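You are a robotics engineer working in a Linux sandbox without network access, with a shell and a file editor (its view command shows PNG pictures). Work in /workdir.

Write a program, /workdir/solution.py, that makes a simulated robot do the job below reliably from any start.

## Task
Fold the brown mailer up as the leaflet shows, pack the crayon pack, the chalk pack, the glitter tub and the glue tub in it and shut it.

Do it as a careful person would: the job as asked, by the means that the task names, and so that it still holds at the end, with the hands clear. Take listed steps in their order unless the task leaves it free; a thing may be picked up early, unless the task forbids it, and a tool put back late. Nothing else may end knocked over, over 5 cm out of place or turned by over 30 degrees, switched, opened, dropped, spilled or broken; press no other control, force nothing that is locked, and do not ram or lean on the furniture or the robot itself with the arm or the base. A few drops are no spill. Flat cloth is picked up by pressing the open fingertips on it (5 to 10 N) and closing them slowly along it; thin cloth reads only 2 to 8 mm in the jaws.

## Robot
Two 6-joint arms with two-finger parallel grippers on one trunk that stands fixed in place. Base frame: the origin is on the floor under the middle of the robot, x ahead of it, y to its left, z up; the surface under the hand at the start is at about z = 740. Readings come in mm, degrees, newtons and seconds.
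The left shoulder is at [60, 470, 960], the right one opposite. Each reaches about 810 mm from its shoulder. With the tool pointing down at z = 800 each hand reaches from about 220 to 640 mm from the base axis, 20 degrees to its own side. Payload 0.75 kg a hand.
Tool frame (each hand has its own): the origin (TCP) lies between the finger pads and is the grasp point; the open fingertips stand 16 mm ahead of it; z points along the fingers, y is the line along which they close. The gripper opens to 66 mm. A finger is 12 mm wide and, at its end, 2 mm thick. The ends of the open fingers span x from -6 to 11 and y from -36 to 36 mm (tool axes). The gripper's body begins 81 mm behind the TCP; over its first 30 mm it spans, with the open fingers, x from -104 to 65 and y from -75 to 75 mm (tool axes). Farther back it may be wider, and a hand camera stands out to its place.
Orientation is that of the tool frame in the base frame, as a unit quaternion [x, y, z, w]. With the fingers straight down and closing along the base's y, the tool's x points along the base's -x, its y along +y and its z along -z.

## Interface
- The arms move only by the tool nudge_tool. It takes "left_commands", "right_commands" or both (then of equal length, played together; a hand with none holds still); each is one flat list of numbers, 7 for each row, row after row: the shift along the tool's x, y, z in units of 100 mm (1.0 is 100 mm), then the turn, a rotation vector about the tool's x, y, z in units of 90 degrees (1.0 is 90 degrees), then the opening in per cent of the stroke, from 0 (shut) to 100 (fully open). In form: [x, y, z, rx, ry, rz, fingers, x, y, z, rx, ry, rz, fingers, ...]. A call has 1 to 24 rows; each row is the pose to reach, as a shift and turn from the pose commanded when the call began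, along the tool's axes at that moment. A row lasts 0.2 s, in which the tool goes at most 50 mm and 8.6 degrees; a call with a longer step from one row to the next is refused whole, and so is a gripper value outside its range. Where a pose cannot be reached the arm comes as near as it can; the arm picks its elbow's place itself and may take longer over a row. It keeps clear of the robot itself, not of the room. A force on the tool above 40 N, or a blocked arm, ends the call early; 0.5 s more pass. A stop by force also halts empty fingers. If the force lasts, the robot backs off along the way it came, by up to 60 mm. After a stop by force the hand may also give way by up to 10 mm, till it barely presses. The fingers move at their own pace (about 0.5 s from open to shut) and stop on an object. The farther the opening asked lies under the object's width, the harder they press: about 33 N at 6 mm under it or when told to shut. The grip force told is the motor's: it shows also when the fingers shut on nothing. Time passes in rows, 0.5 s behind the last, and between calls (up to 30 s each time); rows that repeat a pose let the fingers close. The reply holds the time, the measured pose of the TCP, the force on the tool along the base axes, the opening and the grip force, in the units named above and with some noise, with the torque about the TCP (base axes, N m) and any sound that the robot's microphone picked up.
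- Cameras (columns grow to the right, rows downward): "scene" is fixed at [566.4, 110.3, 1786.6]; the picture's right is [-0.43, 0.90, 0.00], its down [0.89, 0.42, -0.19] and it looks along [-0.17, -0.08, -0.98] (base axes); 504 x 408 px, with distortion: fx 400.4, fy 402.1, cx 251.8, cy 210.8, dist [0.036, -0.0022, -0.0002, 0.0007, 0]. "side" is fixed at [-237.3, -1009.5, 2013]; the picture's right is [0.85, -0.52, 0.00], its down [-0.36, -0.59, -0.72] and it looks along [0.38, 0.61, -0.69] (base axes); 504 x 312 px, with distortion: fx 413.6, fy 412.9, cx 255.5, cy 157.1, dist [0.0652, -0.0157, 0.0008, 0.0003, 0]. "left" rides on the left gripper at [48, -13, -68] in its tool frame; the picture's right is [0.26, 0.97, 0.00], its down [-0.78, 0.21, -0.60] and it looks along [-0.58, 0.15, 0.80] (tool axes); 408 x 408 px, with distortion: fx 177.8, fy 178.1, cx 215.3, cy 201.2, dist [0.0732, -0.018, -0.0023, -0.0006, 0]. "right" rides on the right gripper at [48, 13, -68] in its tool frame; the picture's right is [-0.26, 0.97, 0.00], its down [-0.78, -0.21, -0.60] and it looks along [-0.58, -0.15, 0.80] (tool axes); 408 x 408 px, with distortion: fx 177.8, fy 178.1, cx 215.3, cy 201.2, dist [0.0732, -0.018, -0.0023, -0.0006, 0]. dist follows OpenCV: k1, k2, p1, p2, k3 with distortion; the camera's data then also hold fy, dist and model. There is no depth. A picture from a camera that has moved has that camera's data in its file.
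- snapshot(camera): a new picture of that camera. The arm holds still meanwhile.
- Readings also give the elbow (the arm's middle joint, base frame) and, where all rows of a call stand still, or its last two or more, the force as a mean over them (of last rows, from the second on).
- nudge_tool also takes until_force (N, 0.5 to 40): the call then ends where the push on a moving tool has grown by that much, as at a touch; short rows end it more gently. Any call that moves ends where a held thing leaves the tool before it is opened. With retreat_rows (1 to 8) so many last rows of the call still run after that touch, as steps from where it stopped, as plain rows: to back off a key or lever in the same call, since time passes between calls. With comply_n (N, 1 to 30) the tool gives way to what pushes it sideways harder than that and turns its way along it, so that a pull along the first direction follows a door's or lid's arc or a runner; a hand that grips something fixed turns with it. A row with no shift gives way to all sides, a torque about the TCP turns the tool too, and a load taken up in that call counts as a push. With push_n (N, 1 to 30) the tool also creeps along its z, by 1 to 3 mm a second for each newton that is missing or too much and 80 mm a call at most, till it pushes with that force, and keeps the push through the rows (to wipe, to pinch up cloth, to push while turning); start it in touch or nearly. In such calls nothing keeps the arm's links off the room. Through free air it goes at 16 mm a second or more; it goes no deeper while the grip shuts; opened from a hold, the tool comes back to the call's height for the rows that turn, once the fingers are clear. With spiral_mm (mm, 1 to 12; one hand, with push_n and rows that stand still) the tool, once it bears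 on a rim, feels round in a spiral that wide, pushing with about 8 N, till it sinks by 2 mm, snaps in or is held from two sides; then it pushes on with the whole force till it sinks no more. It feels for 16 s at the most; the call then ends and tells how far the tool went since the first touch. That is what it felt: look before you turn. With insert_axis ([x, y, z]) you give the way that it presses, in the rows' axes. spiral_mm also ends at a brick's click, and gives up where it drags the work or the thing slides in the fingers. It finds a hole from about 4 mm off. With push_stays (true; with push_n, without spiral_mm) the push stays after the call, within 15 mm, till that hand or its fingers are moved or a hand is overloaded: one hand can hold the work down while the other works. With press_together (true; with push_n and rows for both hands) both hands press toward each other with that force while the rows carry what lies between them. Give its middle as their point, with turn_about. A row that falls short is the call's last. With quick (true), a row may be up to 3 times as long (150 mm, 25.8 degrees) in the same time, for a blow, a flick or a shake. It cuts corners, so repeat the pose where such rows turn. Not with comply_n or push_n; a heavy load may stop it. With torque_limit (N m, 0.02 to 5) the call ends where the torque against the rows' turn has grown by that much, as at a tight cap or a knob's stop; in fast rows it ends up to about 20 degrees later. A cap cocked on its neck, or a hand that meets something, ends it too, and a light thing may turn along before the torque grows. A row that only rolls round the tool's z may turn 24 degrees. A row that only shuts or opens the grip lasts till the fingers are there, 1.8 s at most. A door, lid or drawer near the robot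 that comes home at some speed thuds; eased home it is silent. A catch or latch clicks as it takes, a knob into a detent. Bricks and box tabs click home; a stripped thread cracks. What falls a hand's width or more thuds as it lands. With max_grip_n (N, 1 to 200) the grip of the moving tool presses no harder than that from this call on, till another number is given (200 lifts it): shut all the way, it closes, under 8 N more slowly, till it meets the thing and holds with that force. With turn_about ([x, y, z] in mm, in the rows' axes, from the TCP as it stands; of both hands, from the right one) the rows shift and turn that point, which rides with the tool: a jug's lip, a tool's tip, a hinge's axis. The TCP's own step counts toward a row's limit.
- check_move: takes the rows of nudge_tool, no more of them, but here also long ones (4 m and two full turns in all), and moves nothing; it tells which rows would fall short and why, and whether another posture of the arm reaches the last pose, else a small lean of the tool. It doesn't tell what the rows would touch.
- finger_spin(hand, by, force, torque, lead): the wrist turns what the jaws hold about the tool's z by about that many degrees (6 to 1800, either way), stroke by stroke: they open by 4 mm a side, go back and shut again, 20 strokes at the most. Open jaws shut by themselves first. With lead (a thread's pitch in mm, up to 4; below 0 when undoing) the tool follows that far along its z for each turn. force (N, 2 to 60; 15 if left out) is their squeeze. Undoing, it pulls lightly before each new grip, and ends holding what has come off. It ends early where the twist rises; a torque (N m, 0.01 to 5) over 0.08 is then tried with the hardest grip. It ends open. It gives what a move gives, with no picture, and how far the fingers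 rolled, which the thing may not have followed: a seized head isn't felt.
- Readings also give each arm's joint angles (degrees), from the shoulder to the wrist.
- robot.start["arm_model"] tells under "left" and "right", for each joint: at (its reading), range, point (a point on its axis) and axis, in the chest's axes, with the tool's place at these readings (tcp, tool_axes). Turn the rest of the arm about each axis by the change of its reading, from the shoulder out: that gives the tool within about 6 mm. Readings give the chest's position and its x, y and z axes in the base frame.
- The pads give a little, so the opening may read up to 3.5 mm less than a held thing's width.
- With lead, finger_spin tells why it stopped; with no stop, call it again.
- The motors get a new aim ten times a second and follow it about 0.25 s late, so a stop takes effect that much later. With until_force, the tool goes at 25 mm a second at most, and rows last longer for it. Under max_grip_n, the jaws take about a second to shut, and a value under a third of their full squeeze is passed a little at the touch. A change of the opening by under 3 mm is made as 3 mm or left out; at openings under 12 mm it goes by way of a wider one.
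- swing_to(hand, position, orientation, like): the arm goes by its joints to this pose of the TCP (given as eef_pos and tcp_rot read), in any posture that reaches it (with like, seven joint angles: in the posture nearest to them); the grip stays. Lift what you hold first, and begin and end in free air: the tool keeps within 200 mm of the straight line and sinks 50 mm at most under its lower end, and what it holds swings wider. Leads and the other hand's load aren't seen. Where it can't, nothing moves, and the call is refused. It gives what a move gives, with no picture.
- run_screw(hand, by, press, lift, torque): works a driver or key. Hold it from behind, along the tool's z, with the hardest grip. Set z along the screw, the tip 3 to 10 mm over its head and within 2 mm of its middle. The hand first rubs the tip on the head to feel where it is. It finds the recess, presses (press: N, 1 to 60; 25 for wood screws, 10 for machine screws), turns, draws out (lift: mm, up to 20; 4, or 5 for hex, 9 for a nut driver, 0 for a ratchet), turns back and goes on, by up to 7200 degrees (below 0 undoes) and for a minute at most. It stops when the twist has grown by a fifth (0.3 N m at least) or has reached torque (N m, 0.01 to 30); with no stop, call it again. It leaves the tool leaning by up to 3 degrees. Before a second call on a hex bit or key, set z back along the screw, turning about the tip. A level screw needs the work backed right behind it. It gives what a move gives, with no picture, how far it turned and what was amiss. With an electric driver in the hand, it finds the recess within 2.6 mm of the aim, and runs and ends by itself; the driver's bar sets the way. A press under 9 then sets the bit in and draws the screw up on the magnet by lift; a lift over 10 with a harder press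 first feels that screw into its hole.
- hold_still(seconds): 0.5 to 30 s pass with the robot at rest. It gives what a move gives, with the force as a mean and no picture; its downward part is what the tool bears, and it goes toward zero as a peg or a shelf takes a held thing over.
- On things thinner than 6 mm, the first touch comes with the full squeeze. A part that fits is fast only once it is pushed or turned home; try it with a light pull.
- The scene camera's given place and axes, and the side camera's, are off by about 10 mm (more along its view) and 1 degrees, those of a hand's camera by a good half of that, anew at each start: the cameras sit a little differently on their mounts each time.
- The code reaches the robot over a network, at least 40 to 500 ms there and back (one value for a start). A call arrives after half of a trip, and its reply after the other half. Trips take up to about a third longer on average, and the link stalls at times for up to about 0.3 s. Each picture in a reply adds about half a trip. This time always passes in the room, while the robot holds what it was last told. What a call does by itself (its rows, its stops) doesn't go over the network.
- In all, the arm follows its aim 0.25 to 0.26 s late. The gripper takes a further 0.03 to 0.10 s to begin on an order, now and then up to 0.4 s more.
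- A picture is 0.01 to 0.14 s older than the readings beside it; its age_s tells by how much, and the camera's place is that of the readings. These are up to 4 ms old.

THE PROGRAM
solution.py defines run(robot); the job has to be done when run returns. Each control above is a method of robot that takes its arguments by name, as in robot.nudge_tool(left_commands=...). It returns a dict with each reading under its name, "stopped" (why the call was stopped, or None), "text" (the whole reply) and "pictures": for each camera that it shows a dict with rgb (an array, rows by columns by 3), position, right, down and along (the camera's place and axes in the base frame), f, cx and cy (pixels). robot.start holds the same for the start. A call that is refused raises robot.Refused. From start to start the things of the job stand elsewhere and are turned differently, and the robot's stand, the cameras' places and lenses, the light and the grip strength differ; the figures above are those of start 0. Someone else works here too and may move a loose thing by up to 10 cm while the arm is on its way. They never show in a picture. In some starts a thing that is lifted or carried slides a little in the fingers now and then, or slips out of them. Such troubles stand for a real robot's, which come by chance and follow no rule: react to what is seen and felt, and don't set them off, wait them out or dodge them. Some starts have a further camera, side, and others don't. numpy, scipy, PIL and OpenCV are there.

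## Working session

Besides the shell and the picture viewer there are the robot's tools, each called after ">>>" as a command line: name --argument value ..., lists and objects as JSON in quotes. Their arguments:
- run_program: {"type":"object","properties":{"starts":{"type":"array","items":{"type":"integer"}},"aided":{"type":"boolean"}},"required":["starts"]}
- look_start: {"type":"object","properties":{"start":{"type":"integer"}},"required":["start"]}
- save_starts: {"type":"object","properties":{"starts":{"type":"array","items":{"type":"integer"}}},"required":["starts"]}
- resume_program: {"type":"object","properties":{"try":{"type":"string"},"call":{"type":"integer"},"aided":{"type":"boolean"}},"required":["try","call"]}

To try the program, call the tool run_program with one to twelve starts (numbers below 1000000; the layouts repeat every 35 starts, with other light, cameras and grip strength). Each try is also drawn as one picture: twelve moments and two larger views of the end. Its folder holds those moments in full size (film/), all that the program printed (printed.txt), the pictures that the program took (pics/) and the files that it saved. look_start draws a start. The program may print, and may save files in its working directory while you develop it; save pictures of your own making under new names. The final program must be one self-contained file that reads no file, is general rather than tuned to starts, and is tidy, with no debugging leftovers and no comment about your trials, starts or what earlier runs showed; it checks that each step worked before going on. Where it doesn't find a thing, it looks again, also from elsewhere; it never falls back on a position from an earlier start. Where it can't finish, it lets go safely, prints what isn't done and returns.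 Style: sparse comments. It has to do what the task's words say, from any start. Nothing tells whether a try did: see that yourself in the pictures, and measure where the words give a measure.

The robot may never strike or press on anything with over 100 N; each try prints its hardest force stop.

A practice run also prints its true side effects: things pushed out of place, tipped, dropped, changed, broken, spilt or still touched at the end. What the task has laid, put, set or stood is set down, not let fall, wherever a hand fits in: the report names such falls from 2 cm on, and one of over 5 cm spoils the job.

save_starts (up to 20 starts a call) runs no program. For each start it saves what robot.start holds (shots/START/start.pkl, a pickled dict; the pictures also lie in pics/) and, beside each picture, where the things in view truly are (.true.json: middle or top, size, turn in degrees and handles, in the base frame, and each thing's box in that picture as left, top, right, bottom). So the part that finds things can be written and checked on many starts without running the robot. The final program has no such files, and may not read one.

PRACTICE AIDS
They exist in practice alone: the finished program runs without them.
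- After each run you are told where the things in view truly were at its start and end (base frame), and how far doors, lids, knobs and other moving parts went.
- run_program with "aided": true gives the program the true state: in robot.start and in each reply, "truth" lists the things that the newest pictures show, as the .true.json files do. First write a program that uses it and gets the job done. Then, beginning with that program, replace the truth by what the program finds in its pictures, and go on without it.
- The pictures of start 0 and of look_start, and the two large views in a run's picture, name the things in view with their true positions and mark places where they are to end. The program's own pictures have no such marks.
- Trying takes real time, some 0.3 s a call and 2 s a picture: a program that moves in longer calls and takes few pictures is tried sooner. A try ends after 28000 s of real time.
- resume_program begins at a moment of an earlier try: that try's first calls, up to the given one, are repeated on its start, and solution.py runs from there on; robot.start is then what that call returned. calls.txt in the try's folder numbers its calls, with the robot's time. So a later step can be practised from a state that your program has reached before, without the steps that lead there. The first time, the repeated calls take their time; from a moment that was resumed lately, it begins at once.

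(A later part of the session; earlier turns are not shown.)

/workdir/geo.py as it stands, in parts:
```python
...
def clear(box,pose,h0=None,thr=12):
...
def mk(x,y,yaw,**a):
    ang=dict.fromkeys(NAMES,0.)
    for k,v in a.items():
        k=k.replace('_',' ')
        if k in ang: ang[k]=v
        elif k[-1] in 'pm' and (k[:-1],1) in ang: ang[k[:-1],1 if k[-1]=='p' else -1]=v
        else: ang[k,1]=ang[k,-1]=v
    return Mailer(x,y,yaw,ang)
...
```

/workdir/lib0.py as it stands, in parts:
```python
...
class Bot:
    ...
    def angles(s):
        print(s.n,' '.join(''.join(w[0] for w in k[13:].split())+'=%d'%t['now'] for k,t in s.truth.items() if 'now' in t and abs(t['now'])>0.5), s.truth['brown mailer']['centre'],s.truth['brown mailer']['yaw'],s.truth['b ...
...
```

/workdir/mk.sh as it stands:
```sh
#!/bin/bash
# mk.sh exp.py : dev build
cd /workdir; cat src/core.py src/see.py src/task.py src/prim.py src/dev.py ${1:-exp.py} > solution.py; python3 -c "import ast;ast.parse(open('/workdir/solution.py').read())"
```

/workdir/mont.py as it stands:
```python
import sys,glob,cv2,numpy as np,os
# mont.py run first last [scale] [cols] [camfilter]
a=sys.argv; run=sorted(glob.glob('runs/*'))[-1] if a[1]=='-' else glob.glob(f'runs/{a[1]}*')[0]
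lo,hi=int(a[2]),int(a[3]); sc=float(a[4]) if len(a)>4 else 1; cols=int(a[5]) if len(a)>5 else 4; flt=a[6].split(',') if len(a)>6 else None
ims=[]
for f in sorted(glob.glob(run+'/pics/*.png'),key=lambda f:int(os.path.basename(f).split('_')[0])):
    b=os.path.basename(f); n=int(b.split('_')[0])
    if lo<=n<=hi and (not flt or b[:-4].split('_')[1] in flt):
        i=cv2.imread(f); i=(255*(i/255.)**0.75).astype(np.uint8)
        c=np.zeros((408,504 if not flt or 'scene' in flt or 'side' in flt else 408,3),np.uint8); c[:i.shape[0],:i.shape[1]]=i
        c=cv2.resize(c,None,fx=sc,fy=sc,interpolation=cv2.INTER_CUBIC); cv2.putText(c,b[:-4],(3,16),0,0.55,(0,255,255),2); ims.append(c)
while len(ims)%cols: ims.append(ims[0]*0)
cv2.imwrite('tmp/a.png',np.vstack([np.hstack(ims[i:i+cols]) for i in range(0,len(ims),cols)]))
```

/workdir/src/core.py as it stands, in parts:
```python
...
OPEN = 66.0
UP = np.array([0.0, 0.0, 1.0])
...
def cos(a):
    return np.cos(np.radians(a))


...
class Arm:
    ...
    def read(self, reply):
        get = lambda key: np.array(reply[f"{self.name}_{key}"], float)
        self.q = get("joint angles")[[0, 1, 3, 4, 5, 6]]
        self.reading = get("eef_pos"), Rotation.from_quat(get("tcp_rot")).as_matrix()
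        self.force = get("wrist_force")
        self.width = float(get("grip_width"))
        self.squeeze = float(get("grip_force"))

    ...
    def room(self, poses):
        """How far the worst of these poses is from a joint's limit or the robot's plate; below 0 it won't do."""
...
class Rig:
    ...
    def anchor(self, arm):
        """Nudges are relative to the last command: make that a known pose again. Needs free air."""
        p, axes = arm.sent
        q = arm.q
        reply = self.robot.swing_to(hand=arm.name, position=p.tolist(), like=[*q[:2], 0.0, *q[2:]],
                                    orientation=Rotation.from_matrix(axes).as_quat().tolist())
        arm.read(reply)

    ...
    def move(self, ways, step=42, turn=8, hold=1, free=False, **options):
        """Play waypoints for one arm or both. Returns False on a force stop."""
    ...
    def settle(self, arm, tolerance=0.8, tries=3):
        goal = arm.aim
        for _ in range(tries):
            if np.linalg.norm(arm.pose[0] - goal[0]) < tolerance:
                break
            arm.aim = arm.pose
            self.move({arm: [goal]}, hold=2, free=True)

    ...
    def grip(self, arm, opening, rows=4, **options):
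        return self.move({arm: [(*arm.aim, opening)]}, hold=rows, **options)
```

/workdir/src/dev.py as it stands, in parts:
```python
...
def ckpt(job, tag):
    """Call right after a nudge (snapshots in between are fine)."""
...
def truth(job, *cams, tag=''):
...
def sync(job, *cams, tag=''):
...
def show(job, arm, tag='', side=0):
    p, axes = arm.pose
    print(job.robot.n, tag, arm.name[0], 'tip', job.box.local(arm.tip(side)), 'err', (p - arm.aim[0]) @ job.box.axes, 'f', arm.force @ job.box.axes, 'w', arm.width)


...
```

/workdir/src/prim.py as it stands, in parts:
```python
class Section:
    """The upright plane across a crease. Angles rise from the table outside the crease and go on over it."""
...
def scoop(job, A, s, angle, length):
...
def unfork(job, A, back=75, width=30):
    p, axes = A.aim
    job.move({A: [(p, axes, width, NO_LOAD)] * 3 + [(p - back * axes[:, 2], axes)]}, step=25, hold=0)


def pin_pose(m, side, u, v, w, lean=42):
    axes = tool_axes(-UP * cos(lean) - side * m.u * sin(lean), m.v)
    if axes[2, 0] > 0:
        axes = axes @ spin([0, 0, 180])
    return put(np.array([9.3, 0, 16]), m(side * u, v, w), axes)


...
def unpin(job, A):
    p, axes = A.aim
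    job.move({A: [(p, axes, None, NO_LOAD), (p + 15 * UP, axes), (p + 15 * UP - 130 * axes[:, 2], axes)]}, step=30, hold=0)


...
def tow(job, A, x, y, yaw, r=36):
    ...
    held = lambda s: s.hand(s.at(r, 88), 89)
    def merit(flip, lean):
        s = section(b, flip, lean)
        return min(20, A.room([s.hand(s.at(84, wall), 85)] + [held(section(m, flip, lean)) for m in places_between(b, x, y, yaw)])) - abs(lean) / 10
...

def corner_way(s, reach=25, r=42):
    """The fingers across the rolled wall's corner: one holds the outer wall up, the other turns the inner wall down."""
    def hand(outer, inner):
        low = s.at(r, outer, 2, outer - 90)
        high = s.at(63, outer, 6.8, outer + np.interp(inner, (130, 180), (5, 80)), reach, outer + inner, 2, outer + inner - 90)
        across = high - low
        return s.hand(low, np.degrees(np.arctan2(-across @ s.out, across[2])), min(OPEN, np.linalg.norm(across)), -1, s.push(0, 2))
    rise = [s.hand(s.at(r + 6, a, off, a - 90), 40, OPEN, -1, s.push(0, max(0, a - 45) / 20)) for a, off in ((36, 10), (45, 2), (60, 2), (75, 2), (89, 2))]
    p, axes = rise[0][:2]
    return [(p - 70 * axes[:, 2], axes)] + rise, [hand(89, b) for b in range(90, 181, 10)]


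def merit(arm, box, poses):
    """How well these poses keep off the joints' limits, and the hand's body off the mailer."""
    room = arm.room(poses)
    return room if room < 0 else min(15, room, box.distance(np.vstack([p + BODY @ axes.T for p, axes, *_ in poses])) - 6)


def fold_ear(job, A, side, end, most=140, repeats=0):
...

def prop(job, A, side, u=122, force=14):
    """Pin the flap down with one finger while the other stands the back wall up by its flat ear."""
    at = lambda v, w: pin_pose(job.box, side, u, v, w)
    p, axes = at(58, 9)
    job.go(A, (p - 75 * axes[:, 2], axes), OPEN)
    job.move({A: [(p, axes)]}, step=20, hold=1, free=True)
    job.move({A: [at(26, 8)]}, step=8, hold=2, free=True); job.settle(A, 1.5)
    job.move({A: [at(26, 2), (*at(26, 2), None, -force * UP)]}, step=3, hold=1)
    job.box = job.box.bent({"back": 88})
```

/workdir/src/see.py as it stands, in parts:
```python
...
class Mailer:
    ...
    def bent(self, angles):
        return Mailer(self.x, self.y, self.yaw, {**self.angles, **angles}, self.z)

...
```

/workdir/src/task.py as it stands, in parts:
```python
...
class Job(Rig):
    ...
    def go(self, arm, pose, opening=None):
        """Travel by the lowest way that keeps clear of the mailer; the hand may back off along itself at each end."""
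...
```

>>> resume_program --try "054_start27" --call 233 --aided true

```text
start 27: the program ran to its end; ended at 547 s after 37 calls; force stops 0; side effects: kit box right roll is still touched; kit box left side is still touched; kit box right inner is still touched; picture: runs/056_start27/film.png
truly, at the start (base frame, mm): brown mailer middle [369.0, 146.0, 741.0], turned -89.0 degrees; crayon pack middle [561.0, -310.0, 753.0], turned -171.0 degrees; brown mailer inside top [373.0, 146.0, 743.0], turned -89.0 degrees; chalk pack middle [481.0, -317.0, 753.0], turned -176.0 degrees; glitter tub middle [551.0, -210.0, 756.0], turned -174.0 degrees; glue tub middle [472.0, -218.0, 756.0], turned -174.0 degrees; brown mailer right outer wall middle [371.0, 11.0, 741.0], turned to 0.0 degrees (shut 90.0, open 0.0); brown mailer right wall top middle [372.0, -23.0, 741.0], turned to 0.0 degrees (shut 90.0, open 0.0); brown mailer right front ear middle [280.0, 17.0, 741.0], turned to -0.0 degrees (shut 90.0, open 0.0); brown mailer right inner wall middle [373.0, -58.0, 741.0], turned to 0.0 degrees (shut 90.0, open 0.0); brown mailer right back ear middle [463.0, 21.0, 741.0], turned to 0.0 degrees (shut 90.0, open 0.0); brown mailer front wall middle [276.0, 145.0, 741.0], turned to 0.0 degrees (shut 90.0, open 0.0); brown mailer back wall middle [462.0, 148.0, 741.0], turned to -0.0 degrees (shut 90.0, open 0.0); brown mailer right lid wing middle [556.0, 34.0, 741.0], turned to 0.0 degrees (shut 90.0, open 0.0); brown mailer lid middle [553.0, 150.0, 741.0], turned to -0.0 degrees (shut 90.0, open 0.0); brown mailer left outer wall middle [366.0, 281.0, 741.0], turned to 0.0 degrees (shut 90.0, open 0.0)
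truly, at the end (base frame, mm): brown mailer middle [406.0, 239.0, 742.0], turned 87.0 degrees; crayon pack middle [561.0, -310.0, 753.0], turned -171.0 degrees; brown mailer inside top [402.0, 239.0, 743.0], turned 87.0 degrees; chalk pack middle [481.0, -317.0, 753.0], turned -176.0 degrees; glitter tub middle [551.0, -210.0, 756.0], turned -174.0 degrees; glue tub middle [472.0, -218.0, 756.0], turned -174.0 degrees; brown mailer right front ear middle [454.0, 338.0, 778.0], turned to 87.1 degrees (shut 90.0, open 0.0); brown mailer right wall top middle [411.0, 351.0, 807.0], turned to -3.6 degrees (shut 90.0, open 0.0); brown mailer left back ear middle [323.0, 115.0, 767.0], turned to 0.4 degrees (shut 90.0, open 0.0); brown mailer right outer wall middle [411.0, 346.0, 773.0], turned to 82.7 degrees (shut 90.0, open 0.0); brown mailer right inner wall middle [410.0, 325.0, 826.0], turned to 70.6 degrees (shut 90.0, open 0.0); brown mailer left wall top middle [399.0, 69.0, 742.0], turned to 0.3 degrees (shut 90.0, open 0.0); brown mailer left outer wall middle [400.0, 104.0, 741.0], turned to -0.0 degrees (shut 90.0, open 0.0); brown mailer left inner wall middle [397.0, 36.0, 750.0], turned to 16.1 degrees (shut 90.0, open 0.0); brown mailer right back ear middle [355.0, 344.0, 782.0], turned to 85.1 degrees (shut 90.0, open 0.0); brown mailer front wall middle [476.0, 236.0, 772.0], turned to 74.0 degrees (shut 90.0, open 0.0)
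truly, parts that move: brown mailer right outer wall turns from 90 (shut) to 0 (open) degrees: 0 at the start, 0 to 82.9 on the way, 82.7 at the end; brown mailer right wall top turns from 90 (shut) to 0 (open) degrees: 0 at the start, -17.7 to 9.9 on the way, -3.6 at the end; brown mailer right front ear turns from 90 (shut) to 0 (open) degrees: -0 at the start, -1 to 124.2 on the way, 87.1 at the end; brown mailer right inner wall turns from 90 (shut) to 0 (open) degrees: 0 at the start, 0 to 141.5 on the way, 70.6 at the end; brown mailer right back ear turns from 90 (shut) to 0 (open) degrees: 0 at the start, -1.2 to 118.1 on the way, 85.1 at the end; brown mailer front wall turns from 90 (shut) to 0 (open) degrees: 0 at the start, 0 to 92.1 on the way, 74 at the end; brown mailer back wall turns from 90 (shut) to 0 (open) degrees: -0 at the start, -0 to 56.9 on the way, 56.9 at the end; brown mailer right lid wing turns from 90 (shut) to 0 (open) degrees: 0 at the start, 0 to 0.6 on the way, 0.6 at the end
resumed raised gap 0.2
240 stood row=34 rfe=74 riw=78 fw=81 liw=16 lfe=-1 lbe=-1 | [384.0, 212.0, 741.0] 84.0 0
244 free row=34 rfe=74 riw=78 rbe=70 fw=81 bw=56 liw=16 lfe=-1 | [384.0, 212.0, 742.0] 84.0 0
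248  r tip [-119.7   24.9    4.6] err [-1.3 -0.9 -0.7] f [-5.   2.2 21.6] w 65.7
251 held rfe=74 fw=81 bw=57 l=5 liw=16 lfe=-1 | [406.0, 239.0, 742.0] 88.0 0
CKPT held call 252 t 523
30.322051516133804 15
255 1 l tip [ 87.5 -27.6  96. ] err [23.8 -5.1 -3.9] f [13.5 -8.1 -0.7] w 66.2
257  row=56 rwt=-18 rfe=78 riw=104 rbe=70 low=1 liw=16 | [408.0, 238.0, 744.0] 87.0 1
258 14 l tip [ 83.5 -28.7  80.2] err [14.  -6.   1.1] f [ 9.3 -8.5  0. ] w 64.3
260  row=54 rwt=-8 rfe=77 riw=108 rbe=75 liw=16 | [408.0, 238.0, 741.0] 87.0 0
261 14 l tip [ 71.5 -28.1  76.9] err [ 4.  -5.7  5.6] f [ 3.9 -9.4  0.8] w 64.4
263  row=62 rwt=-8 rfe=80 riw=107 rbe=86 liw=16 | [408.0, 238.0, 741.0] 87.0 0
264 14 l tip [ 58.6 -28.   70.7] err [-7.4 -5.9  7.8] f [-1.4 -4.1  0.5] w 64.6
266  row=73 rwt=-8 rfe=84 riw=107 rbe=99 fw=74 liw=16 | [408.0, 238.0, 741.0] 87.0 0
267 12 l tip [ 56.3 -24.9  55.5] err [-10.8  -2.8   4.6] f [-2.7  1.8 -0.3] w 61.0
269  row=75 rwt=-6 rfe=84 riw=105 rbe=102 fw=74 liw=16 | [407.0, 238.0, 742.0] 87.0 0
STOP 270 stopped in row 7 (left hand): the held thing left the tool; the commanded pose is now the measured one
Traceback (most recent call last):
  File "solution.py", line 1193, in run
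    experiment(job, tag)
    ~~~~~~~~~~^^^^^^^^^^
  File "solution.py", line 1208, in experiment
    job.move({L: part}, step=8, hold=3, max_grip_n=15); show(job, L, '%.0f' % L.squeeze, s.flip); truth(job, 'left', 'scene')
    ~~~~~~~~^^^^^^^^^^^^^^^^^^^^^^^^^^^^^^^^^^^^^^^^^^
  File "solution.py", line 1185, in logged_move
    if not ok: raise Failed('force stop')
               ^^^^^^^^^^^^^^^^^^^^^^^^^^
<run_path>.Failed: force stop
```

```bash
cd /workdir && python3 mont.py 056 241 269 0.75 4 left,right && ls runs/056_start27/pics
```

```text
Traceback (most recent call last):
  File "/workdir/mont.py", line 13, in <module>
    cv2.imwrite('tmp/a.png',np.vstack([np.hstack(ims[i:i+cols]) for i in range(0,len(ims),cols)]))
                            ~~~~~~~~~^^^^^^^^^^^^^^^^^^^^^^^^^^^^^^^^^^^^^^^^^^^^^^^^^^^^^^^^^^^^
ValueError: need at least one array to concatenate
```

View /workdir/tmp/a.png

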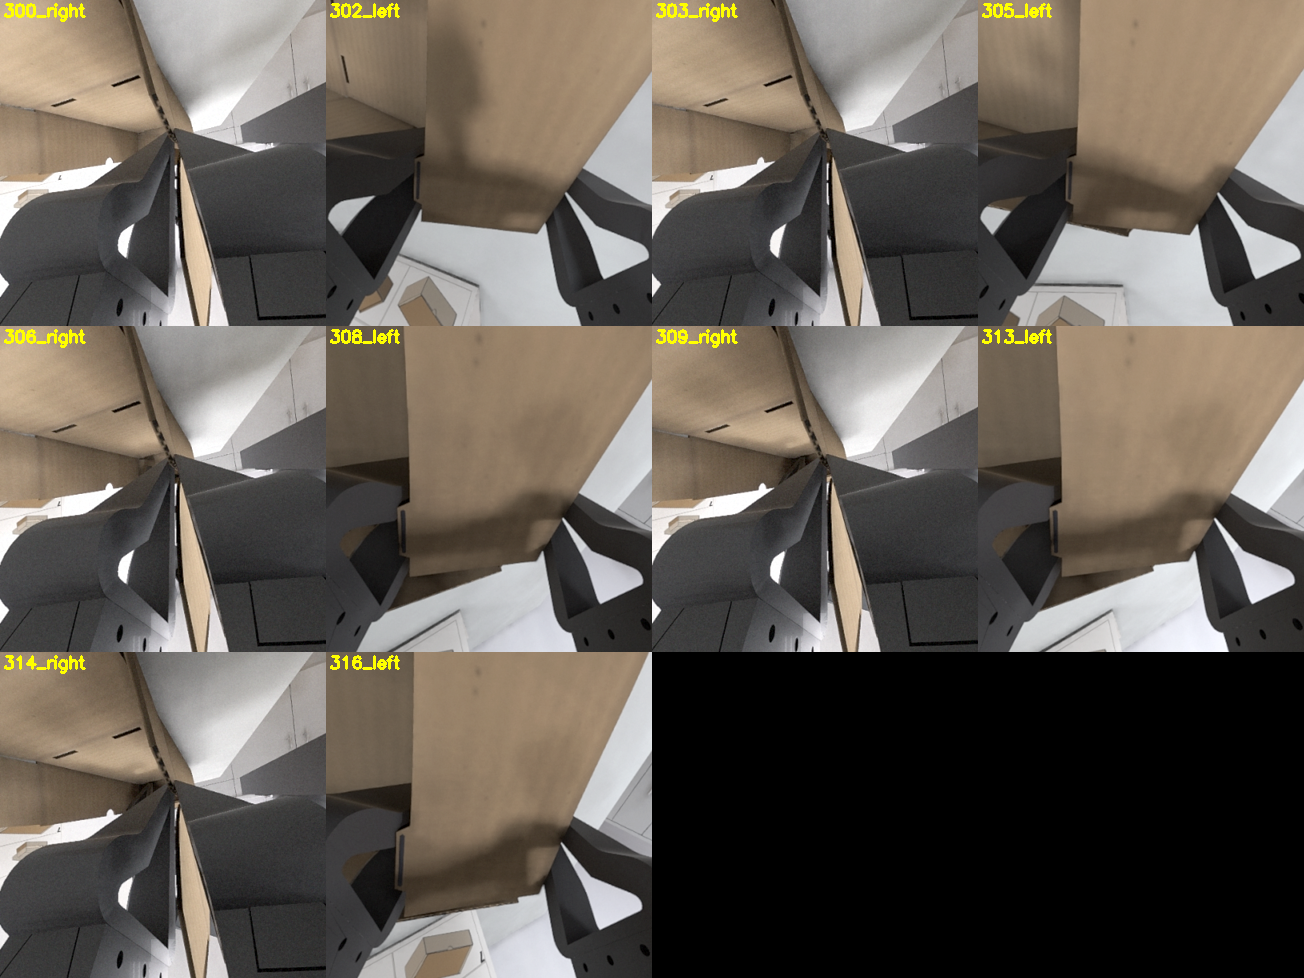

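View /workdir/runs/056_start27/film.png

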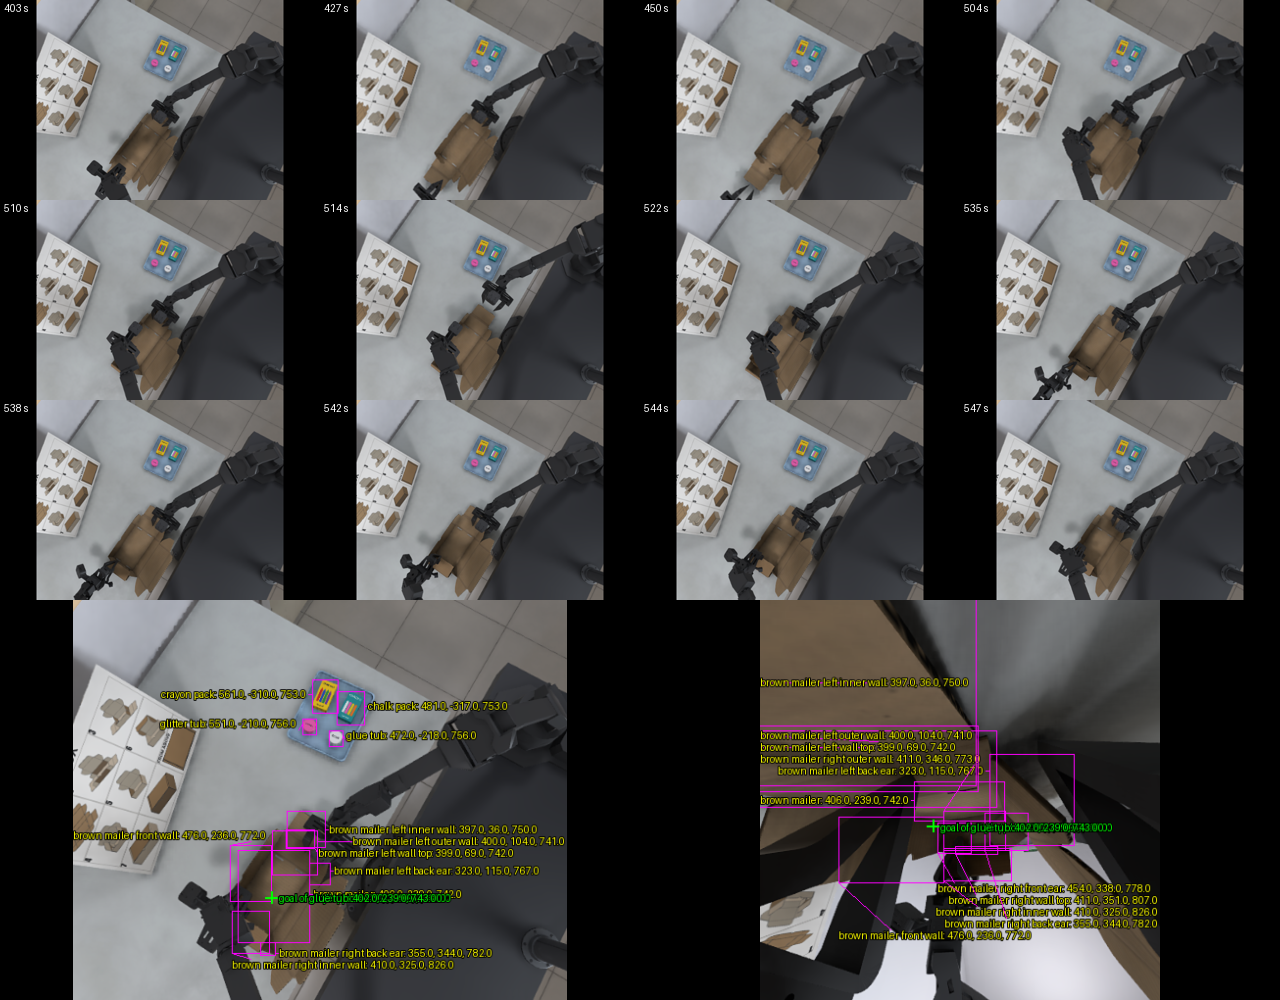

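```bash
cd /workdir; ls runs/056_start27/pics | tr '\n' ' '; python3 - <<'E'
s=open('src/prim.py').read()
a=s.index('def corner_way'); b=s.index('def merit')
s=s[:a]+'''def corner_way(s, reach=25, r=46):
    """The fingers across the rolled wall's corner: one holds the outer wall up, the other turns the inner wall down."""
    low = lambda outer: s.at(r, outer, 2, outer - 90)
    def hand(inner):
        across = s.at(63, 89, 6.8, np.interp(inner, (130, 180), (94, 169)), reach, 89 + inner, 2, inner - 1) - low(89)
        return s.hand(low(89), np.degrees(np.arctan2(-across @ s.out, across[2])), min(OPEN, np.linalg.norm(across)), -1, s.push(0, 2))
    push = lambda a, tilt, width: s.hand(low(a), tilt, width, -1, s.push(0, max(0, a - 40) / 24))
    p, axes = s.hand(s.at(r, 34, 10, -56), 32, 0, -1)[:2]
    rise = [(p - 60 * axes[:, 2], axes), (p, axes)] + [push(a, np.interp(a, (40, 78), (30, 14)), 0) for a in (42, 54, 66, 78)]
    over = [push(78, 14, w) for w in (20, 40, 62)] + [push(84, 24, 62), push(89, 36, 60)]
    return rise, over, [hand(b) for b in range(90, 181, 10)]


'''+s[b:]
a=s.index('def prop')
s=s[:a]+'''def prop(job, A, side, u=122, force=14):
    """Pin the flap down with one finger while the other stands the back wall up by its flat ear."""
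    at = lambda v, w: pin_pose(job.box, side, u, v, w)
    p, axes = at(58 + 50 * cos(job.box.angles["back"]) - 14, 9)
    job.go(A, (p - 75 * axes[:, 2], axes), OPEN)
    job.move({A: [(p, axes)]}, step=20, hold=1, free=True)
    job.move({A: [at(26, 8)]}, step=8, hold=2, free=True); job.settle(A, 1.5)
    job.move({A: [at(26, 2), (*at(26, 2), None, -force * UP)]}, step=3, hold=1)
    job.box = job.box.bent({"back": 88})


def hold_front(job, A, r=36):
    s = Section(job.box, 20, -61.5, (0, -1))
    wall = job.box.angles["front"]
    job.go(A, s.hand(s.at(88, wall), 85, 50), 50)
    job.move({A: [s.hand(s.at(r + 2, wall), 85, 50)]}, step=22, hold=1, free=True)
    job.move({A: [s.hand(s.at(r, 92), 92, 0)]}, step=4, hold=3, max_grip_n=200)
    job.move({A: [s.hand(s.at(r, 92), 92, 0, 0, s.push(8))]}, hold=0)
'''
open('src/prim.py','w').write(s)
E
cat > exp.py <<'E'
def experiment(job, tag):
    L, R = job.arms
    job.anchor(L)
    if tag == 'raised':
        hold_front(job, L)
        unpin(job, R); job.anchor(R); sync(job, 'right', 'scene', tag='free')
        prop(job, R, -1); show(job, R); unfork(job, L, 60, 44)
        sync(job, 'right', 'left', 'scene', tag='held'); ckpt(job, 'held')
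    s = Section(job.box, 103.3, -22, (1, 0), -1, 8)
    rise, over, shut = corner_way(s); print(L.room(rise), L.room(over), L.room(shut), merit(L, job.box, shut))
    job.go(L, rise[0], 0)
    for part in (rise[1:], over, shut[:2], shut[2:4], shut[4:6], shut[6:8], shut[8:]):
        job.move({L: part}, step=8, hold=3, max_grip_n=15); show(job, L, '%.0f' % L.squeeze, s.flip); truth(job, 'left', 'scene')
    ckpt(job, 'pinched')
    job.grip(L, 0, max_grip_n=200); show(job, L, '%.0f' % L.squeeze); truth(job, 'left', 'scene')
    unfork(job, L, 70, 40)
    sync(job, 'left', 'scene', tag='set'); ckpt(job, 'rolled')
E
./mk.sh; cat > tmp/g5.py <<'E'
exec(open('/workdir/geo.py').read())
b=mk(386,214,84,front=81,back=88,innerm=16,lid=6,tuck=15)
for flip in (-1,1):
  s=Section(b,103.3,-22,(1,0),flip,8*-flip); rise,over,shut=corner_way(s)
  print(flip,[round(L.room([h])) for h in rise+over+shut]); print([clear(b,h) for h in rise+over+shut])
E
python3 tmp/g5.py
```

```text
285_left.json 285_left.png 286_scene.json 286_scene.png 289_right.json 289_right.png 290_scene.json 290_scene.png 295_right.json 295_right.png 296_left.json 296_left.png 297_scene.json 297_scene.png 302_left.json 302_left.png 303_scene.json 303_scene.png 305_left.json 305_left.png 306_scene.json 306_scene.png 308_left.json 308_left.png 309_scene.json 309_scene.png 311_left.json 311_left.png 312_scene.json 312_scene.png 314_left.json 314_left.png 315_scene.json 315_scene.png Traceback (most recent call last):
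  File "<string>", line 1, in <module>
    import ast;ast.parse(open('/workdir/solution.py').read())
               ~~~~~~~~~^^^^^^^^^^^^^^^^^^^^^^^^^^^^^^^^^^^^^
    return compile(source, filename, mode, flags,
                   _feature_version=feature_version, optimize=optimize)
  File "<unknown>", line 1030
    room, flip, lean = max((merit(flip, lean), flip, lean) for flip in (1, -1) for lean in (0, 15, -15, 30, -30))
                                                                                                                 ^
IndentationError: unindent does not match any outer indentation level
Traceback (most recent call last):
  File "/workdir/tmp/g5.py", line 1, in <module>
    exec(open('/workdir/geo.py').read())
    ~~~~^^^^^^^^^^^^^^^^^^^^^^^^^^^^^^^^
  File "<string>", line 3, in <module>
  File "<string>", line 1030
    room, flip, lean = max((merit(flip, lean), flip, lean) for flip in (1, -1) for lean in (0, 15, -15, 30, -30))
                                                                                                                 ^
IndentationError: unindent does not match any outer indentation level
```

```bash
cd /workdir && python3 - <<'E'
s=open('src/prim.py').read()
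a=s.index('\ndef merit(flip'); b=s.index('\ndef merit(arm')
open('src/prim.py','w').write(s[:a]+s[b:])
E
./mk.sh; grep -c "def corner_way" src/prim.py; python3 tmp/g5.py
```

```text
1
-1 [24, 22, 23, 21, 19, 17, 18, 20, 22, 28, 33, 36, 38, 39, 40, 41, 41, 41, 39, 36, 29]
['', 'rail/table 3', 'rail/table 9', 'rail/table 5, rail/inner+ 12', 'rail/table 1, rail/inner+ 2', 'rail/table -5, rail/inner+ 0', 'rail/table 5, rail/inner+ 1', 'rail/inner+ 11', '', '', '', '', '', '', '', '', '', '', '', '', '']
1 [25, 23, 24, 22, 20, 18, 19, 21, 23, 29, 35, 29, 24, 18, 12, 5, -1, -1, 11, 23, 31]
['', 'rail/table 3', 'rail/table 9', 'rail/table 6', 'rail/table 1, rail/inner+ 2', 'rail/table -5, rail/inner+ 0', 'rail/table 5, rail/inner+ 1', 'rail/inner+ 11', '', '', '', '', '', 'd405/wing+ 12', 'd405/wing+ 10', 'd405/wing+ 10', 'd405/wing+ 7', 'd405/lid 0, d405/tuck 3, d405/wing+ 1', 'd405/lid 0, d405/tuck 0, d405/wing+ 0', 'd405/lid 0, d405/tuck 0, d405/wing+ 6', 'd405/lid 0, d405/tuck 0']
```

```bash
cd /workdir && python3 - <<'E'
s=open('src/prim.py').read()
s=s.replace("s.at(r, 34, 10, -56), 32, 0, -1)","s.at(r, 34, 10, -56), 38, 0, -1)").replace("np.interp(a, (40, 78), (30, 14)), 0)","np.interp(a, (40, 78), (36, 24)), 0)")
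s=s.replace("[push(78, 14, w) for w in (20, 40, 62)] + [push(84, 24, 62), push(89, 36, 60)]","[push(78, 24, w) for w in (20, 40, 62)] + [push(84, 30, 62), push(89, 38, 60)]")
open('src/prim.py','w').write(s)
E
./mk.sh
```

```text
(no output)
```

>>> resume_program --try "054_start27" --call 233 --aided true

```text
start 27: the program ran to its end; ended at 566 s after 52 calls; force stops 0; side effects: kit box left back ear is still touched; kit box left side is still touched; picture: runs/057_start27/film.png
truly, at the start (base frame, mm): brown mailer middle [369.0, 146.0, 741.0], turned -89.0 degrees; crayon pack middle [561.0, -310.0, 753.0], turned -171.0 degrees; brown mailer inside top [373.0, 146.0, 743.0], turned -89.0 degrees; chalk pack middle [481.0, -317.0, 753.0], turned -176.0 degrees; glitter tub middle [551.0, -210.0, 756.0], turned -174.0 degrees; glue tub middle [472.0, -218.0, 756.0], turned -174.0 degrees; brown mailer right outer wall middle [371.0, 11.0, 741.0], turned to 0.0 degrees (shut 90.0, open 0.0); brown mailer right wall top middle [372.0, -23.0, 741.0], turned to 0.0 degrees (shut 90.0, open 0.0); brown mailer right front ear middle [280.0, 17.0, 741.0], turned to -0.0 degrees (shut 90.0, open 0.0); brown mailer right inner wall middle [373.0, -58.0, 741.0], turned to 0.0 degrees (shut 90.0, open 0.0); brown mailer right back ear middle [463.0, 21.0, 741.0], turned to 0.0 degrees (shut 90.0, open 0.0); brown mailer front wall middle [276.0, 145.0, 741.0], turned to 0.0 degrees (shut 90.0, open 0.0); brown mailer back wall middle [462.0, 148.0, 741.0], turned to -0.0 degrees (shut 90.0, open 0.0); brown mailer right lid wing middle [556.0, 34.0, 741.0], turned to 0.0 degrees (shut 90.0, open 0.0); brown mailer lid middle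 [553.0, 150.0, 741.0], turned to -0.0 degrees (shut 90.0, open 0.0); brown mailer left outer wall middle [366.0, 281.0, 741.0], turned to 0.0 degrees (shut 90.0, open 0.0)
truly, at the end (base frame, mm): brown mailer middle [385.0, 212.0, 742.0], turned 84.0 degrees; crayon pack middle [561.0, -310.0, 753.0], turned -171.0 degrees; brown mailer inside top [381.0, 212.0, 743.0], turned 84.0 degrees; chalk pack middle [481.0, -317.0, 753.0], turned -176.0 degrees; glitter tub middle [551.0, -210.0, 756.0], turned -174.0 degrees; glue tub middle [472.0, -218.0, 756.0], turned -174.0 degrees; brown mailer left outer wall middle [371.0, 78.0, 741.0], turned to -0.0 degrees (shut 90.0, open 0.0); brown mailer left back ear middle [310.0, 92.0, 772.0], turned to 12.1 degrees (shut 90.0, open 0.0); brown mailer left wall top middle [367.0, 43.0, 742.0], turned to 0.3 degrees (shut 90.0, open 0.0); brown mailer left inner wall middle [363.0, 10.0, 750.0], turned to 16.2 degrees (shut 90.0, open 0.0); brown mailer right inner wall middle [398.0, 332.0, 815.0], turned to 78.1 degrees (shut 90.0, open 0.0); brown mailer right front ear middle [437.0, 313.0, 776.0], turned to 77.9 degrees (shut 90.0, open 0.0); brown mailer left front ear middle [439.0, 78.0, 771.0], turned to -1.0 degrees (shut 90.0, open 0.0); brown mailer front wall middle [452.0, 205.0, 772.0], turned to 78.5 degrees (shut 90.0, open 0.0); brown mailer right wall top middle [400.0, 356.0, 794.0], turned to 14.9 degrees (shut 90.0, open 0.0); brown mailer left lid wing middle [294.0, 106.0, 864.0], turned to 0.3 degrees (shut 90.0, open 0.0)
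truly, parts that move: brown mailer right outer wall turns from 90 (shut) to 0 (open) degrees: 0 at the start, 0 to 91 on the way, 90.8 at the end; brown mailer right wall top turns from 90 (shut) to 0 (open) degrees: 0 at the start, 0 to 31.5 on the way, 14.9 at the end; brown mailer right front ear turns from 90 (shut) to 0 (open) degrees: -0 at the start, -0 to 92.7 on the way, 77.9 at the end; brown mailer right inner wall turns from 90 (shut) to 0 (open) degrees: 0 at the start, 0 to 119.5 on the way, 78.1 at the end; brown mailer right back ear turns from 90 (shut) to 0 (open) degrees: 0 at the start, 0 to 93.5 on the way, 92.2 at the end; brown mailer front wall turns from 90 (shut) to 0 (open) degrees: 0 at the start, 0 to 92.1 on the way, 78.5 at the end; brown mailer back wall turns from 90 (shut) to 0 (open) degrees: -0 at the start, -0 to 79 on the way, 79 at the end; brown mailer right lid wing turns from 90 (shut) to 0 (open) degrees: 0 at the start, 0 to 0 on the way, 0 at the end
resumed raised gap 0.2
242 free row=35 rwt=1 rfe=88 riw=78 rbe=70 fw=92 bw=56 liw=16 lfe=-1 | [384.0, 212.0, 742.0] 84.0 0
249  r tip [-117.4   28.6    5.8] err [1.  2.6 0.5] f [-5.9  5.9 19.9] w 66.1
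253 held rfe=74 fw=81 bw=79 l=5 liw=16 lfe=-1 lbe=12 | [384.0, 212.0, 742.0] 84.0 0
CKPT held call 254 t 527
22.6619908088388 24.18606653932944 29.251105870015742 10.821731913047898
257 26 l tip [116.7 -24.1  46.8] err [ 1.4 -2.   0.5] f [0.8 8.3 4.2] w 0.0
259  row=74 rwt=1 rfe=84 riw=77 rbe=86 low=2 liw=16 lfe=-1 lbe=13 | [384.0, 212.0, 744.0] 84.0 2
260 0 l tip [ 69.9 -23.6  94.7] err [ 0.  -1.3 -0. ] f [  2.8 -11.2  -7.3] w 59.0
262  row=87 rwt=2 rfe=89 riw=78 rbe=89 low=2 liw=16 lfe=-1 lbe=13 | [384.0, 212.0, 745.0] 84.0 2
263 2 l tip [ 78.5 -23.1  69.6] err [-1.1 -1.  -0. ] f [  2.3 -11.4  -6.3] w 34.0
265  row=90 rwt=3 rfe=90 riw=96 rbe=90 liw=16 lfe=-1 lbe=12 | [385.0, 212.0, 742.0] 84.0 0
266 2 l tip [ 80.1 -23.8  62. ] err [-1.2 -1.7  0.5] f [ 3.   0.9 -5.6] w 28.4
268  row=90 rwt=4 rfe=90 riw=109 rbe=90 liw=16 lfe=-1 lbe=12 | [385.0, 212.0, 742.0] 84.0 0
269 3 l tip [ 83.3 -24.6  57.5] err [-1.3 -2.5  3.7] f [ 2.6  3.8 -0.6] w 22.1
271  row=90 rwt=7 rfe=90 riw=119 rbe=91 liw=16 lfe=-1 lbe=12 | [385.0, 212.0, 741.0] 84.0 0
272 16 l tip [ 83.9 -24.8  55. ] err [-3.  -2.8  8.1] f [ 5.9  9.7 17.1] w 20.5
274  row=91 rwt=16 rfe=92 riw=116 rbe=92 liw=16 lfe=-1 lbe=12 | [385.0, 212.0, 741.0] 84.0 0
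275 17 l tip [ 83.2 -25.1  53.9] err [-7.4 -2.9 15.3] f [ 6.  12.2 25.6] w 22.9
277  row=91 rwt=25 rfe=93 riw=111 rbe=94 liw=16 lfe=-1 lbe=12 | [385.0, 212.0, 741.0] 84.0 0
CKPT pinched call 278 t 555
279 33 l tip [ 95.9 -25.4  61.2] err [-4.6 -3.2 16.7] f [ 6.7 11.6 29.2] w 15.3
281  row=91 rwt=32 rfe=92 riw=113 rbe=92 liw=16 lfe=-1 lbe=12 | [385.0, 212.0, 741.0] 84.0 0
284 set rwt=15 rfe=78 riw=78 fw=78 liw=16 lfe=-1 lbe=12 | [385.0, 212.0, 742.0] 84.0 0
CKPT rolled call 285 t 566
```

```bash
cd /workdir
cat >> src/prim.py <<'E'


def strip_way(s, r):
    """From a hold on the inner wall: on to the narrow strip beyond it, round the strip's crease and up with the outer wall."""
    held = lambda a, b: s.hand(s.at(69.8, a, r, a + b), a + b + 3, 0)
    deep = lambda d, width: s.hand(s.at(66.4, 22, d, 44), 47, width)
    turn = lambda a, b: s.hand(s.at(63, a, 3.4, a + b), a + b + 8, 0)
    return ([held(a, 44 - a) for a in (0, 8, 15, 22)] + [deep(r + 3, 13)] * 2 + [deep(0, 13)],
            [turn(a, b) for a, b in zip(np.linspace(22, 14, 10), np.linspace(20, 88, 10))],
            [turn(a, np.interp(a, (14, 85), (88, 45))) for a in np.linspace(14, 85, 11)],
            [turn(a, 42) for a in np.linspace(77, 45, 5)])
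E
cat > exp.py <<'E'
def experiment(job, tag):
    L, R = job.arms
    job.anchor(L)
    if tag == 'B prised':
        for end in (-1, 1):
            fold_ear(job, L, 1, end)
        sync(job, 'left', 'scene', tag='ears'); ckpt(job, 'B ears')
    if tag in ('B prised', 'B ears'):
        s3 = Section(job.box, 173.1, 0, (1, 0), -1); s1 = Section(job.box, 103.3, 0, (1, 0), -1)
        r = scoop(job, L, s3, job.box.angles['inner', 1], 59.2)
        into, turn, up, ease = strip_way(s1, r); print(L.room(into + turn + up + ease))
        job.move({L: into}, step=8, hold=2, free=True); job.settle(L); show(job, L, 'deep'); truth(job, 'left', 'scene')
        job.grip(L, 0); show(job, L, 'shut'); truth(job, 'left', 'scene')
        job.move({L: turn}, hold=1); show(job, L, 'turned'); truth(job, 'left', 'scene')
        job.move({L: up}, step=14, hold=1); show(job, L, 'up'); truth(job, 'left', 'scene')
        job.move({L: ease}, step=14, hold=0); unfork(job, L, 75, 30)
        sync(job, 'left', 'scene', tag='raised'); ckpt(job, 'raised')
    if tag != 'held':
        hold_front(job, L)
        unpin(job, R); job.anchor(R); sync(job, 'right', 'scene', tag='free')
        prop(job, R, -1); unfork(job, L, 60, 44)
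        sync(job, 'right', 'left', 'scene', tag='held'); ckpt(job, 'held')
    s = Section(job.box, 103.3, -22, (1, 0), -1, 8)
    rise, over, shut = corner_way(s)
    job.go(L, rise[0], 0)
    for part in (rise[1:] + over, shut[:3], shut[3:6], shut[6:8], shut[8:]):
        job.move({L: part}, step=8, hold=3, max_grip_n=15); show(job, L, '%.0f' % L.squeeze, s.flip); truth(job, 'left', 'scene')
    ckpt(job, 'pinched')
    job.grip(L, 0, max_grip_n=200); show(job, L, '%.0f' % L.squeeze); truth(job, 'left', 'scene')
    unfork(job, L, 70, 40)
    sync(job, 'left', 'scene', tag='set'); ckpt(job, 'rolled')
E
./mk.sh
```

```text
(no output)
```

>>> resume_program --try "053_start27" --call 196 --aided true

```text
start 27: the program ran to its end; ended at 537 s after 82 calls; force stops 0; side effects: kit box left back ear is still touched; kit box left side is still touched; picture: runs/058_start27/film.png
truly, at the start (base frame, mm): brown mailer middle [369.0, 146.0, 741.0], turned -89.0 degrees; crayon pack middle [561.0, -310.0, 753.0], turned -171.0 degrees; brown mailer inside top [373.0, 146.0, 743.0], turned -89.0 degrees; chalk pack middle [481.0, -317.0, 753.0], turned -176.0 degrees; glitter tub middle [551.0, -210.0, 756.0], turned -174.0 degrees; glue tub middle [472.0, -218.0, 756.0], turned -174.0 degrees; brown mailer right outer wall middle [371.0, 11.0, 741.0], turned to 0.0 degrees (shut 90.0, open 0.0); brown mailer right wall top middle [372.0, -23.0, 741.0], turned to 0.0 degrees (shut 90.0, open 0.0); brown mailer right front ear middle [280.0, 17.0, 741.0], turned to -0.0 degrees (shut 90.0, open 0.0); brown mailer right inner wall middle [373.0, -58.0, 741.0], turned to 0.0 degrees (shut 90.0, open 0.0); brown mailer right back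 ear middle [463.0, 21.0, 741.0], turned to 0.0 degrees (shut 90.0, open 0.0); brown mailer front wall middle [276.0, 145.0, 741.0], turned to 0.0 degrees (shut 90.0, open 0.0); brown mailer back wall middle [462.0, 148.0, 741.0], turned to -0.0 degrees (shut 90.0, open 0.0); brown mailer right lid wing middle [556.0, 34.0, 741.0], turned to 0.0 degrees (shut 90.0, open 0.0); brown mailer lid middle [553.0, 150.0, 741.0], turned to -0.0 degrees (shut 90.0, open 0.0); brown mailer left outer wall middle [366.0, 281.0, 741.0], turned to 0.0 degrees (shut 90.0, open 0.0)
truly, at the end (base frame, mm): brown mailer middle [384.0, 211.0, 742.0], turned 84.0 degrees; crayon pack middle [561.0, -310.0, 753.0], turned -171.0 degrees; brown mailer inside top [380.0, 211.0, 743.0], turned 84.0 degrees; chalk pack middle [481.0, -317.0, 753.0], turned -176.0 degrees; glitter tub middle [551.0, -210.0, 756.0], turned -174.0 degrees; glue tub middle [472.0, -218.0, 756.0], turned -174.0 degrees; brown mailer left back ear middle [310.0, 91.0, 772.0], turned to 11.4 degrees (shut 90.0, open 0.0); brown mailer left outer wall middle [370.0, 76.0, 741.0], turned to -0.0 degrees (shut 90.0, open 0.0); brown mailer left wall top middle [367.0, 42.0, 742.0], turned to 0.9 degrees (shut 90.0, open 0.0); brown mailer left inner wall middle [363.0, 9.0, 751.0], turned to 16.2 degrees (shut 90.0, open 0.0); brown mailer right inner wall middle [396.0, 326.0, 812.0], turned to 60.6 degrees (shut 90.0, open 0.0); brown mailer right front ear middle [435.0, 312.0, 776.0], turned to 77.8 degrees (shut 90.0, open 0.0); brown mailer left front ear middle [439.0, 77.0, 771.0], turned to -1.0 degrees (shut 90.0, open 0.0); brown mailer front wall middle [451.0, 204.0, 772.0], turned to 78.6 degrees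 (shut 90.0, open 0.0); brown mailer right wall top middle [398.0, 353.0, 794.0], turned to 39.8 degrees (shut 90.0, open 0.0); brown mailer left lid wing middle [293.0, 104.0, 864.0], turned to 0.3 degrees (shut 90.0, open 0.0)
truly, parts that move: brown mailer right outer wall turns from 90 (shut) to 0 (open) degrees: 0 at the start, 0 to 91.5 on the way, 50.5 at the end; brown mailer right wall top turns from 90 (shut) to 0 (open) degrees: 0 at the start, 0 to 75.4 on the way, 39.8 at the end; brown mailer right front ear turns from 90 (shut) to 0 (open) degrees: -0 at the start, -1 to 99.4 on the way, 77.8 at the end; brown mailer right inner wall turns from 90 (shut) to 0 (open) degrees: 0 at the start, 0 to 103.2 on the way, 60.6 at the end; brown mailer right back ear turns from 90 (shut) to 0 (open) degrees: 0 at the start, -1.2 to 97.6 on the way, 93.6 at the end; brown mailer front wall turns from 90 (shut) to 0 (open) degrees: 0 at the start, 0 to 92.2 on the way, 78.6 at the end; brown mailer back wall turns from 90 (shut) to 0 (open) degrees: -0 at the start, -0 to 78 on the way, 78 at the end; brown mailer right lid wing turns from 90 (shut) to 0 (open) degrees: 0 at the start, 0 to 0.6 on the way, 0.6 at the end
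resumed B prised gap 0.7
ear 1 -1 14 (-1, 0)
ear 1 1 5 (1, -10)
206 ears riw=16 rbe=67 rlw=1 liw=16 lfe=-1 lbe=-1 | [384.0, 212.0, 741.0] 84.0 0
CKPT B ears call 207 t 432
30.19198520988551
216 deep l tip [164.5   0.5  25.7] err [-0.3  0.6 -0.7] f [0.4 5.9 2.2] w 13.1
218  row=13 rwt=4 rfe=70 riw=21 rbe=67 low=2 liw=16 lwt=1 lfe=-1 lbe=-1 | [384.0, 212.0, 745.0] 84.0 2
219 shut l tip [163.4  -0.9  27.2] err [-1.5 -0.9  0.8] f [2.5 3.9 0.5] w 2.5
221  row=20 rwt=15 rfe=70 riw=18 rbe=67 low=1 liw=16 lwt=1 lfe=-1 lbe=-1 | [384.0, 212.0, 743.0] 84.0 1
222 turned l tip [164.4  -0.9  22.3] err [ 0.7 -1.   2.2] f [5.6 8.6 7.3] w 2.9
224  row=19 rwt=75 rfe=70 riw=21 rbe=67 liw=16 lwt=1 lfe=-1 lbe=-1 | [384.0, 212.0, 741.0] 84.0 0
225 up l tip [106.1  -1.2  67.4] err [-0.5 -1.2  0.5] f [9.  6.6 3. ] w 2.3
227  row=86 rwt=46 rfe=88 riw=9 rbe=93 low=1 liw=16 lwt=1 lfe=-1 lbe=-1 | [384.0, 212.0, 743.0] 84.0 1
231 raised row=42 rwt=39 rfe=70 riw=13 rbe=67 liw=16 lwt=1 lfe=-1 lbe=-1 | [383.0, 212.0, 741.0] 84.0 0
CKPT raised call 232 t 470
240 free row=36 rwt=39 rfe=88 riw=13 rbe=67 fw=92 bw=56 liw=16 lwt=1 lfe=-1 | [383.0, 212.0, 741.0] 84.0 0
251 held rfe=71 fw=81 bw=78 l=5 liw=16 lwt=1 lfe=-1 lbe=13 | [383.0, 212.0, 742.0] 85.0 0
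CKPT held call 252 t 499
256 0 l tip [ 69.3 -22.6  93.8] err [-0.5 -0.3 -0.9] f [  2.2 -11.4  -7.3] w 59.0
258  row=88 rwt=41 rfe=90 riw=18 rbe=89 low=1 liw=16 lwt=1 lfe=-1 lbe=12 | [383.0, 212.0, 743.0] 84.0 1
259 7 l tip [ 77.8 -22.5  66.8] err [-1.5 -0.4  0.9] f [ 3.   1.  -0.9] w 33.1
261  row=89 rwt=52 rfe=94 riw=46 rbe=90 liw=16 lwt=1 lfe=-1 lbe=12 | [383.0, 211.0, 741.0] 84.0 0
262 6 l tip [ 80.1 -24.   59.5] err [-3.9 -1.9  5.5] f [2.9 5.8 2.1] w 23.4
264  row=91 rwt=37 rfe=95 riw=84 rbe=93 liw=16 lwt=1 lfe=-1 lbe=12 | [384.0, 211.0, 741.0] 84.0 0
265 14 l tip [ 82.2 -24.6  57.2] err [-5.1 -2.5 10.3] f [ 4.2 11.3 23.3] w 19.6
267  row=91 rwt=31 rfe=94 riw=100 rbe=96 liw=16 lwt=1 lfe=-1 lbe=12 | [384.0, 211.0, 741.0] 84.0 0
268 14 l tip [ 82.7 -24.8  56.8] err [-9.4 -2.5 17.4] f [ 6.  15.4 31.1] w 19.6
270  row=91 rwt=32 rfe=94 riw=102 rbe=95 liw=16 lwt=1 lfe=-1 lbe=12 | [384.0, 211.0, 741.0] 84.0 0
CKPT pinched call 271 t 526
272 33 l tip [ 93.6 -25.3  62.8] err [-7.  -2.9 18.3] f [ 5.9 13.4 34.3] w 12.8
274  row=91 rwt=39 rfe=94 riw=103 rbe=94 liw=16 lwt=1 lfe=-1 lbe=12 | [384.0, 210.0, 741.0] 84.0 0
277 set rwt=40 rfe=78 riw=61 fw=79 liw=16 lwt=1 lfe=-1 lbe=11 | [384.0, 211.0, 742.0] 84.0 0
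CKPT rolled call 278 t 537
```

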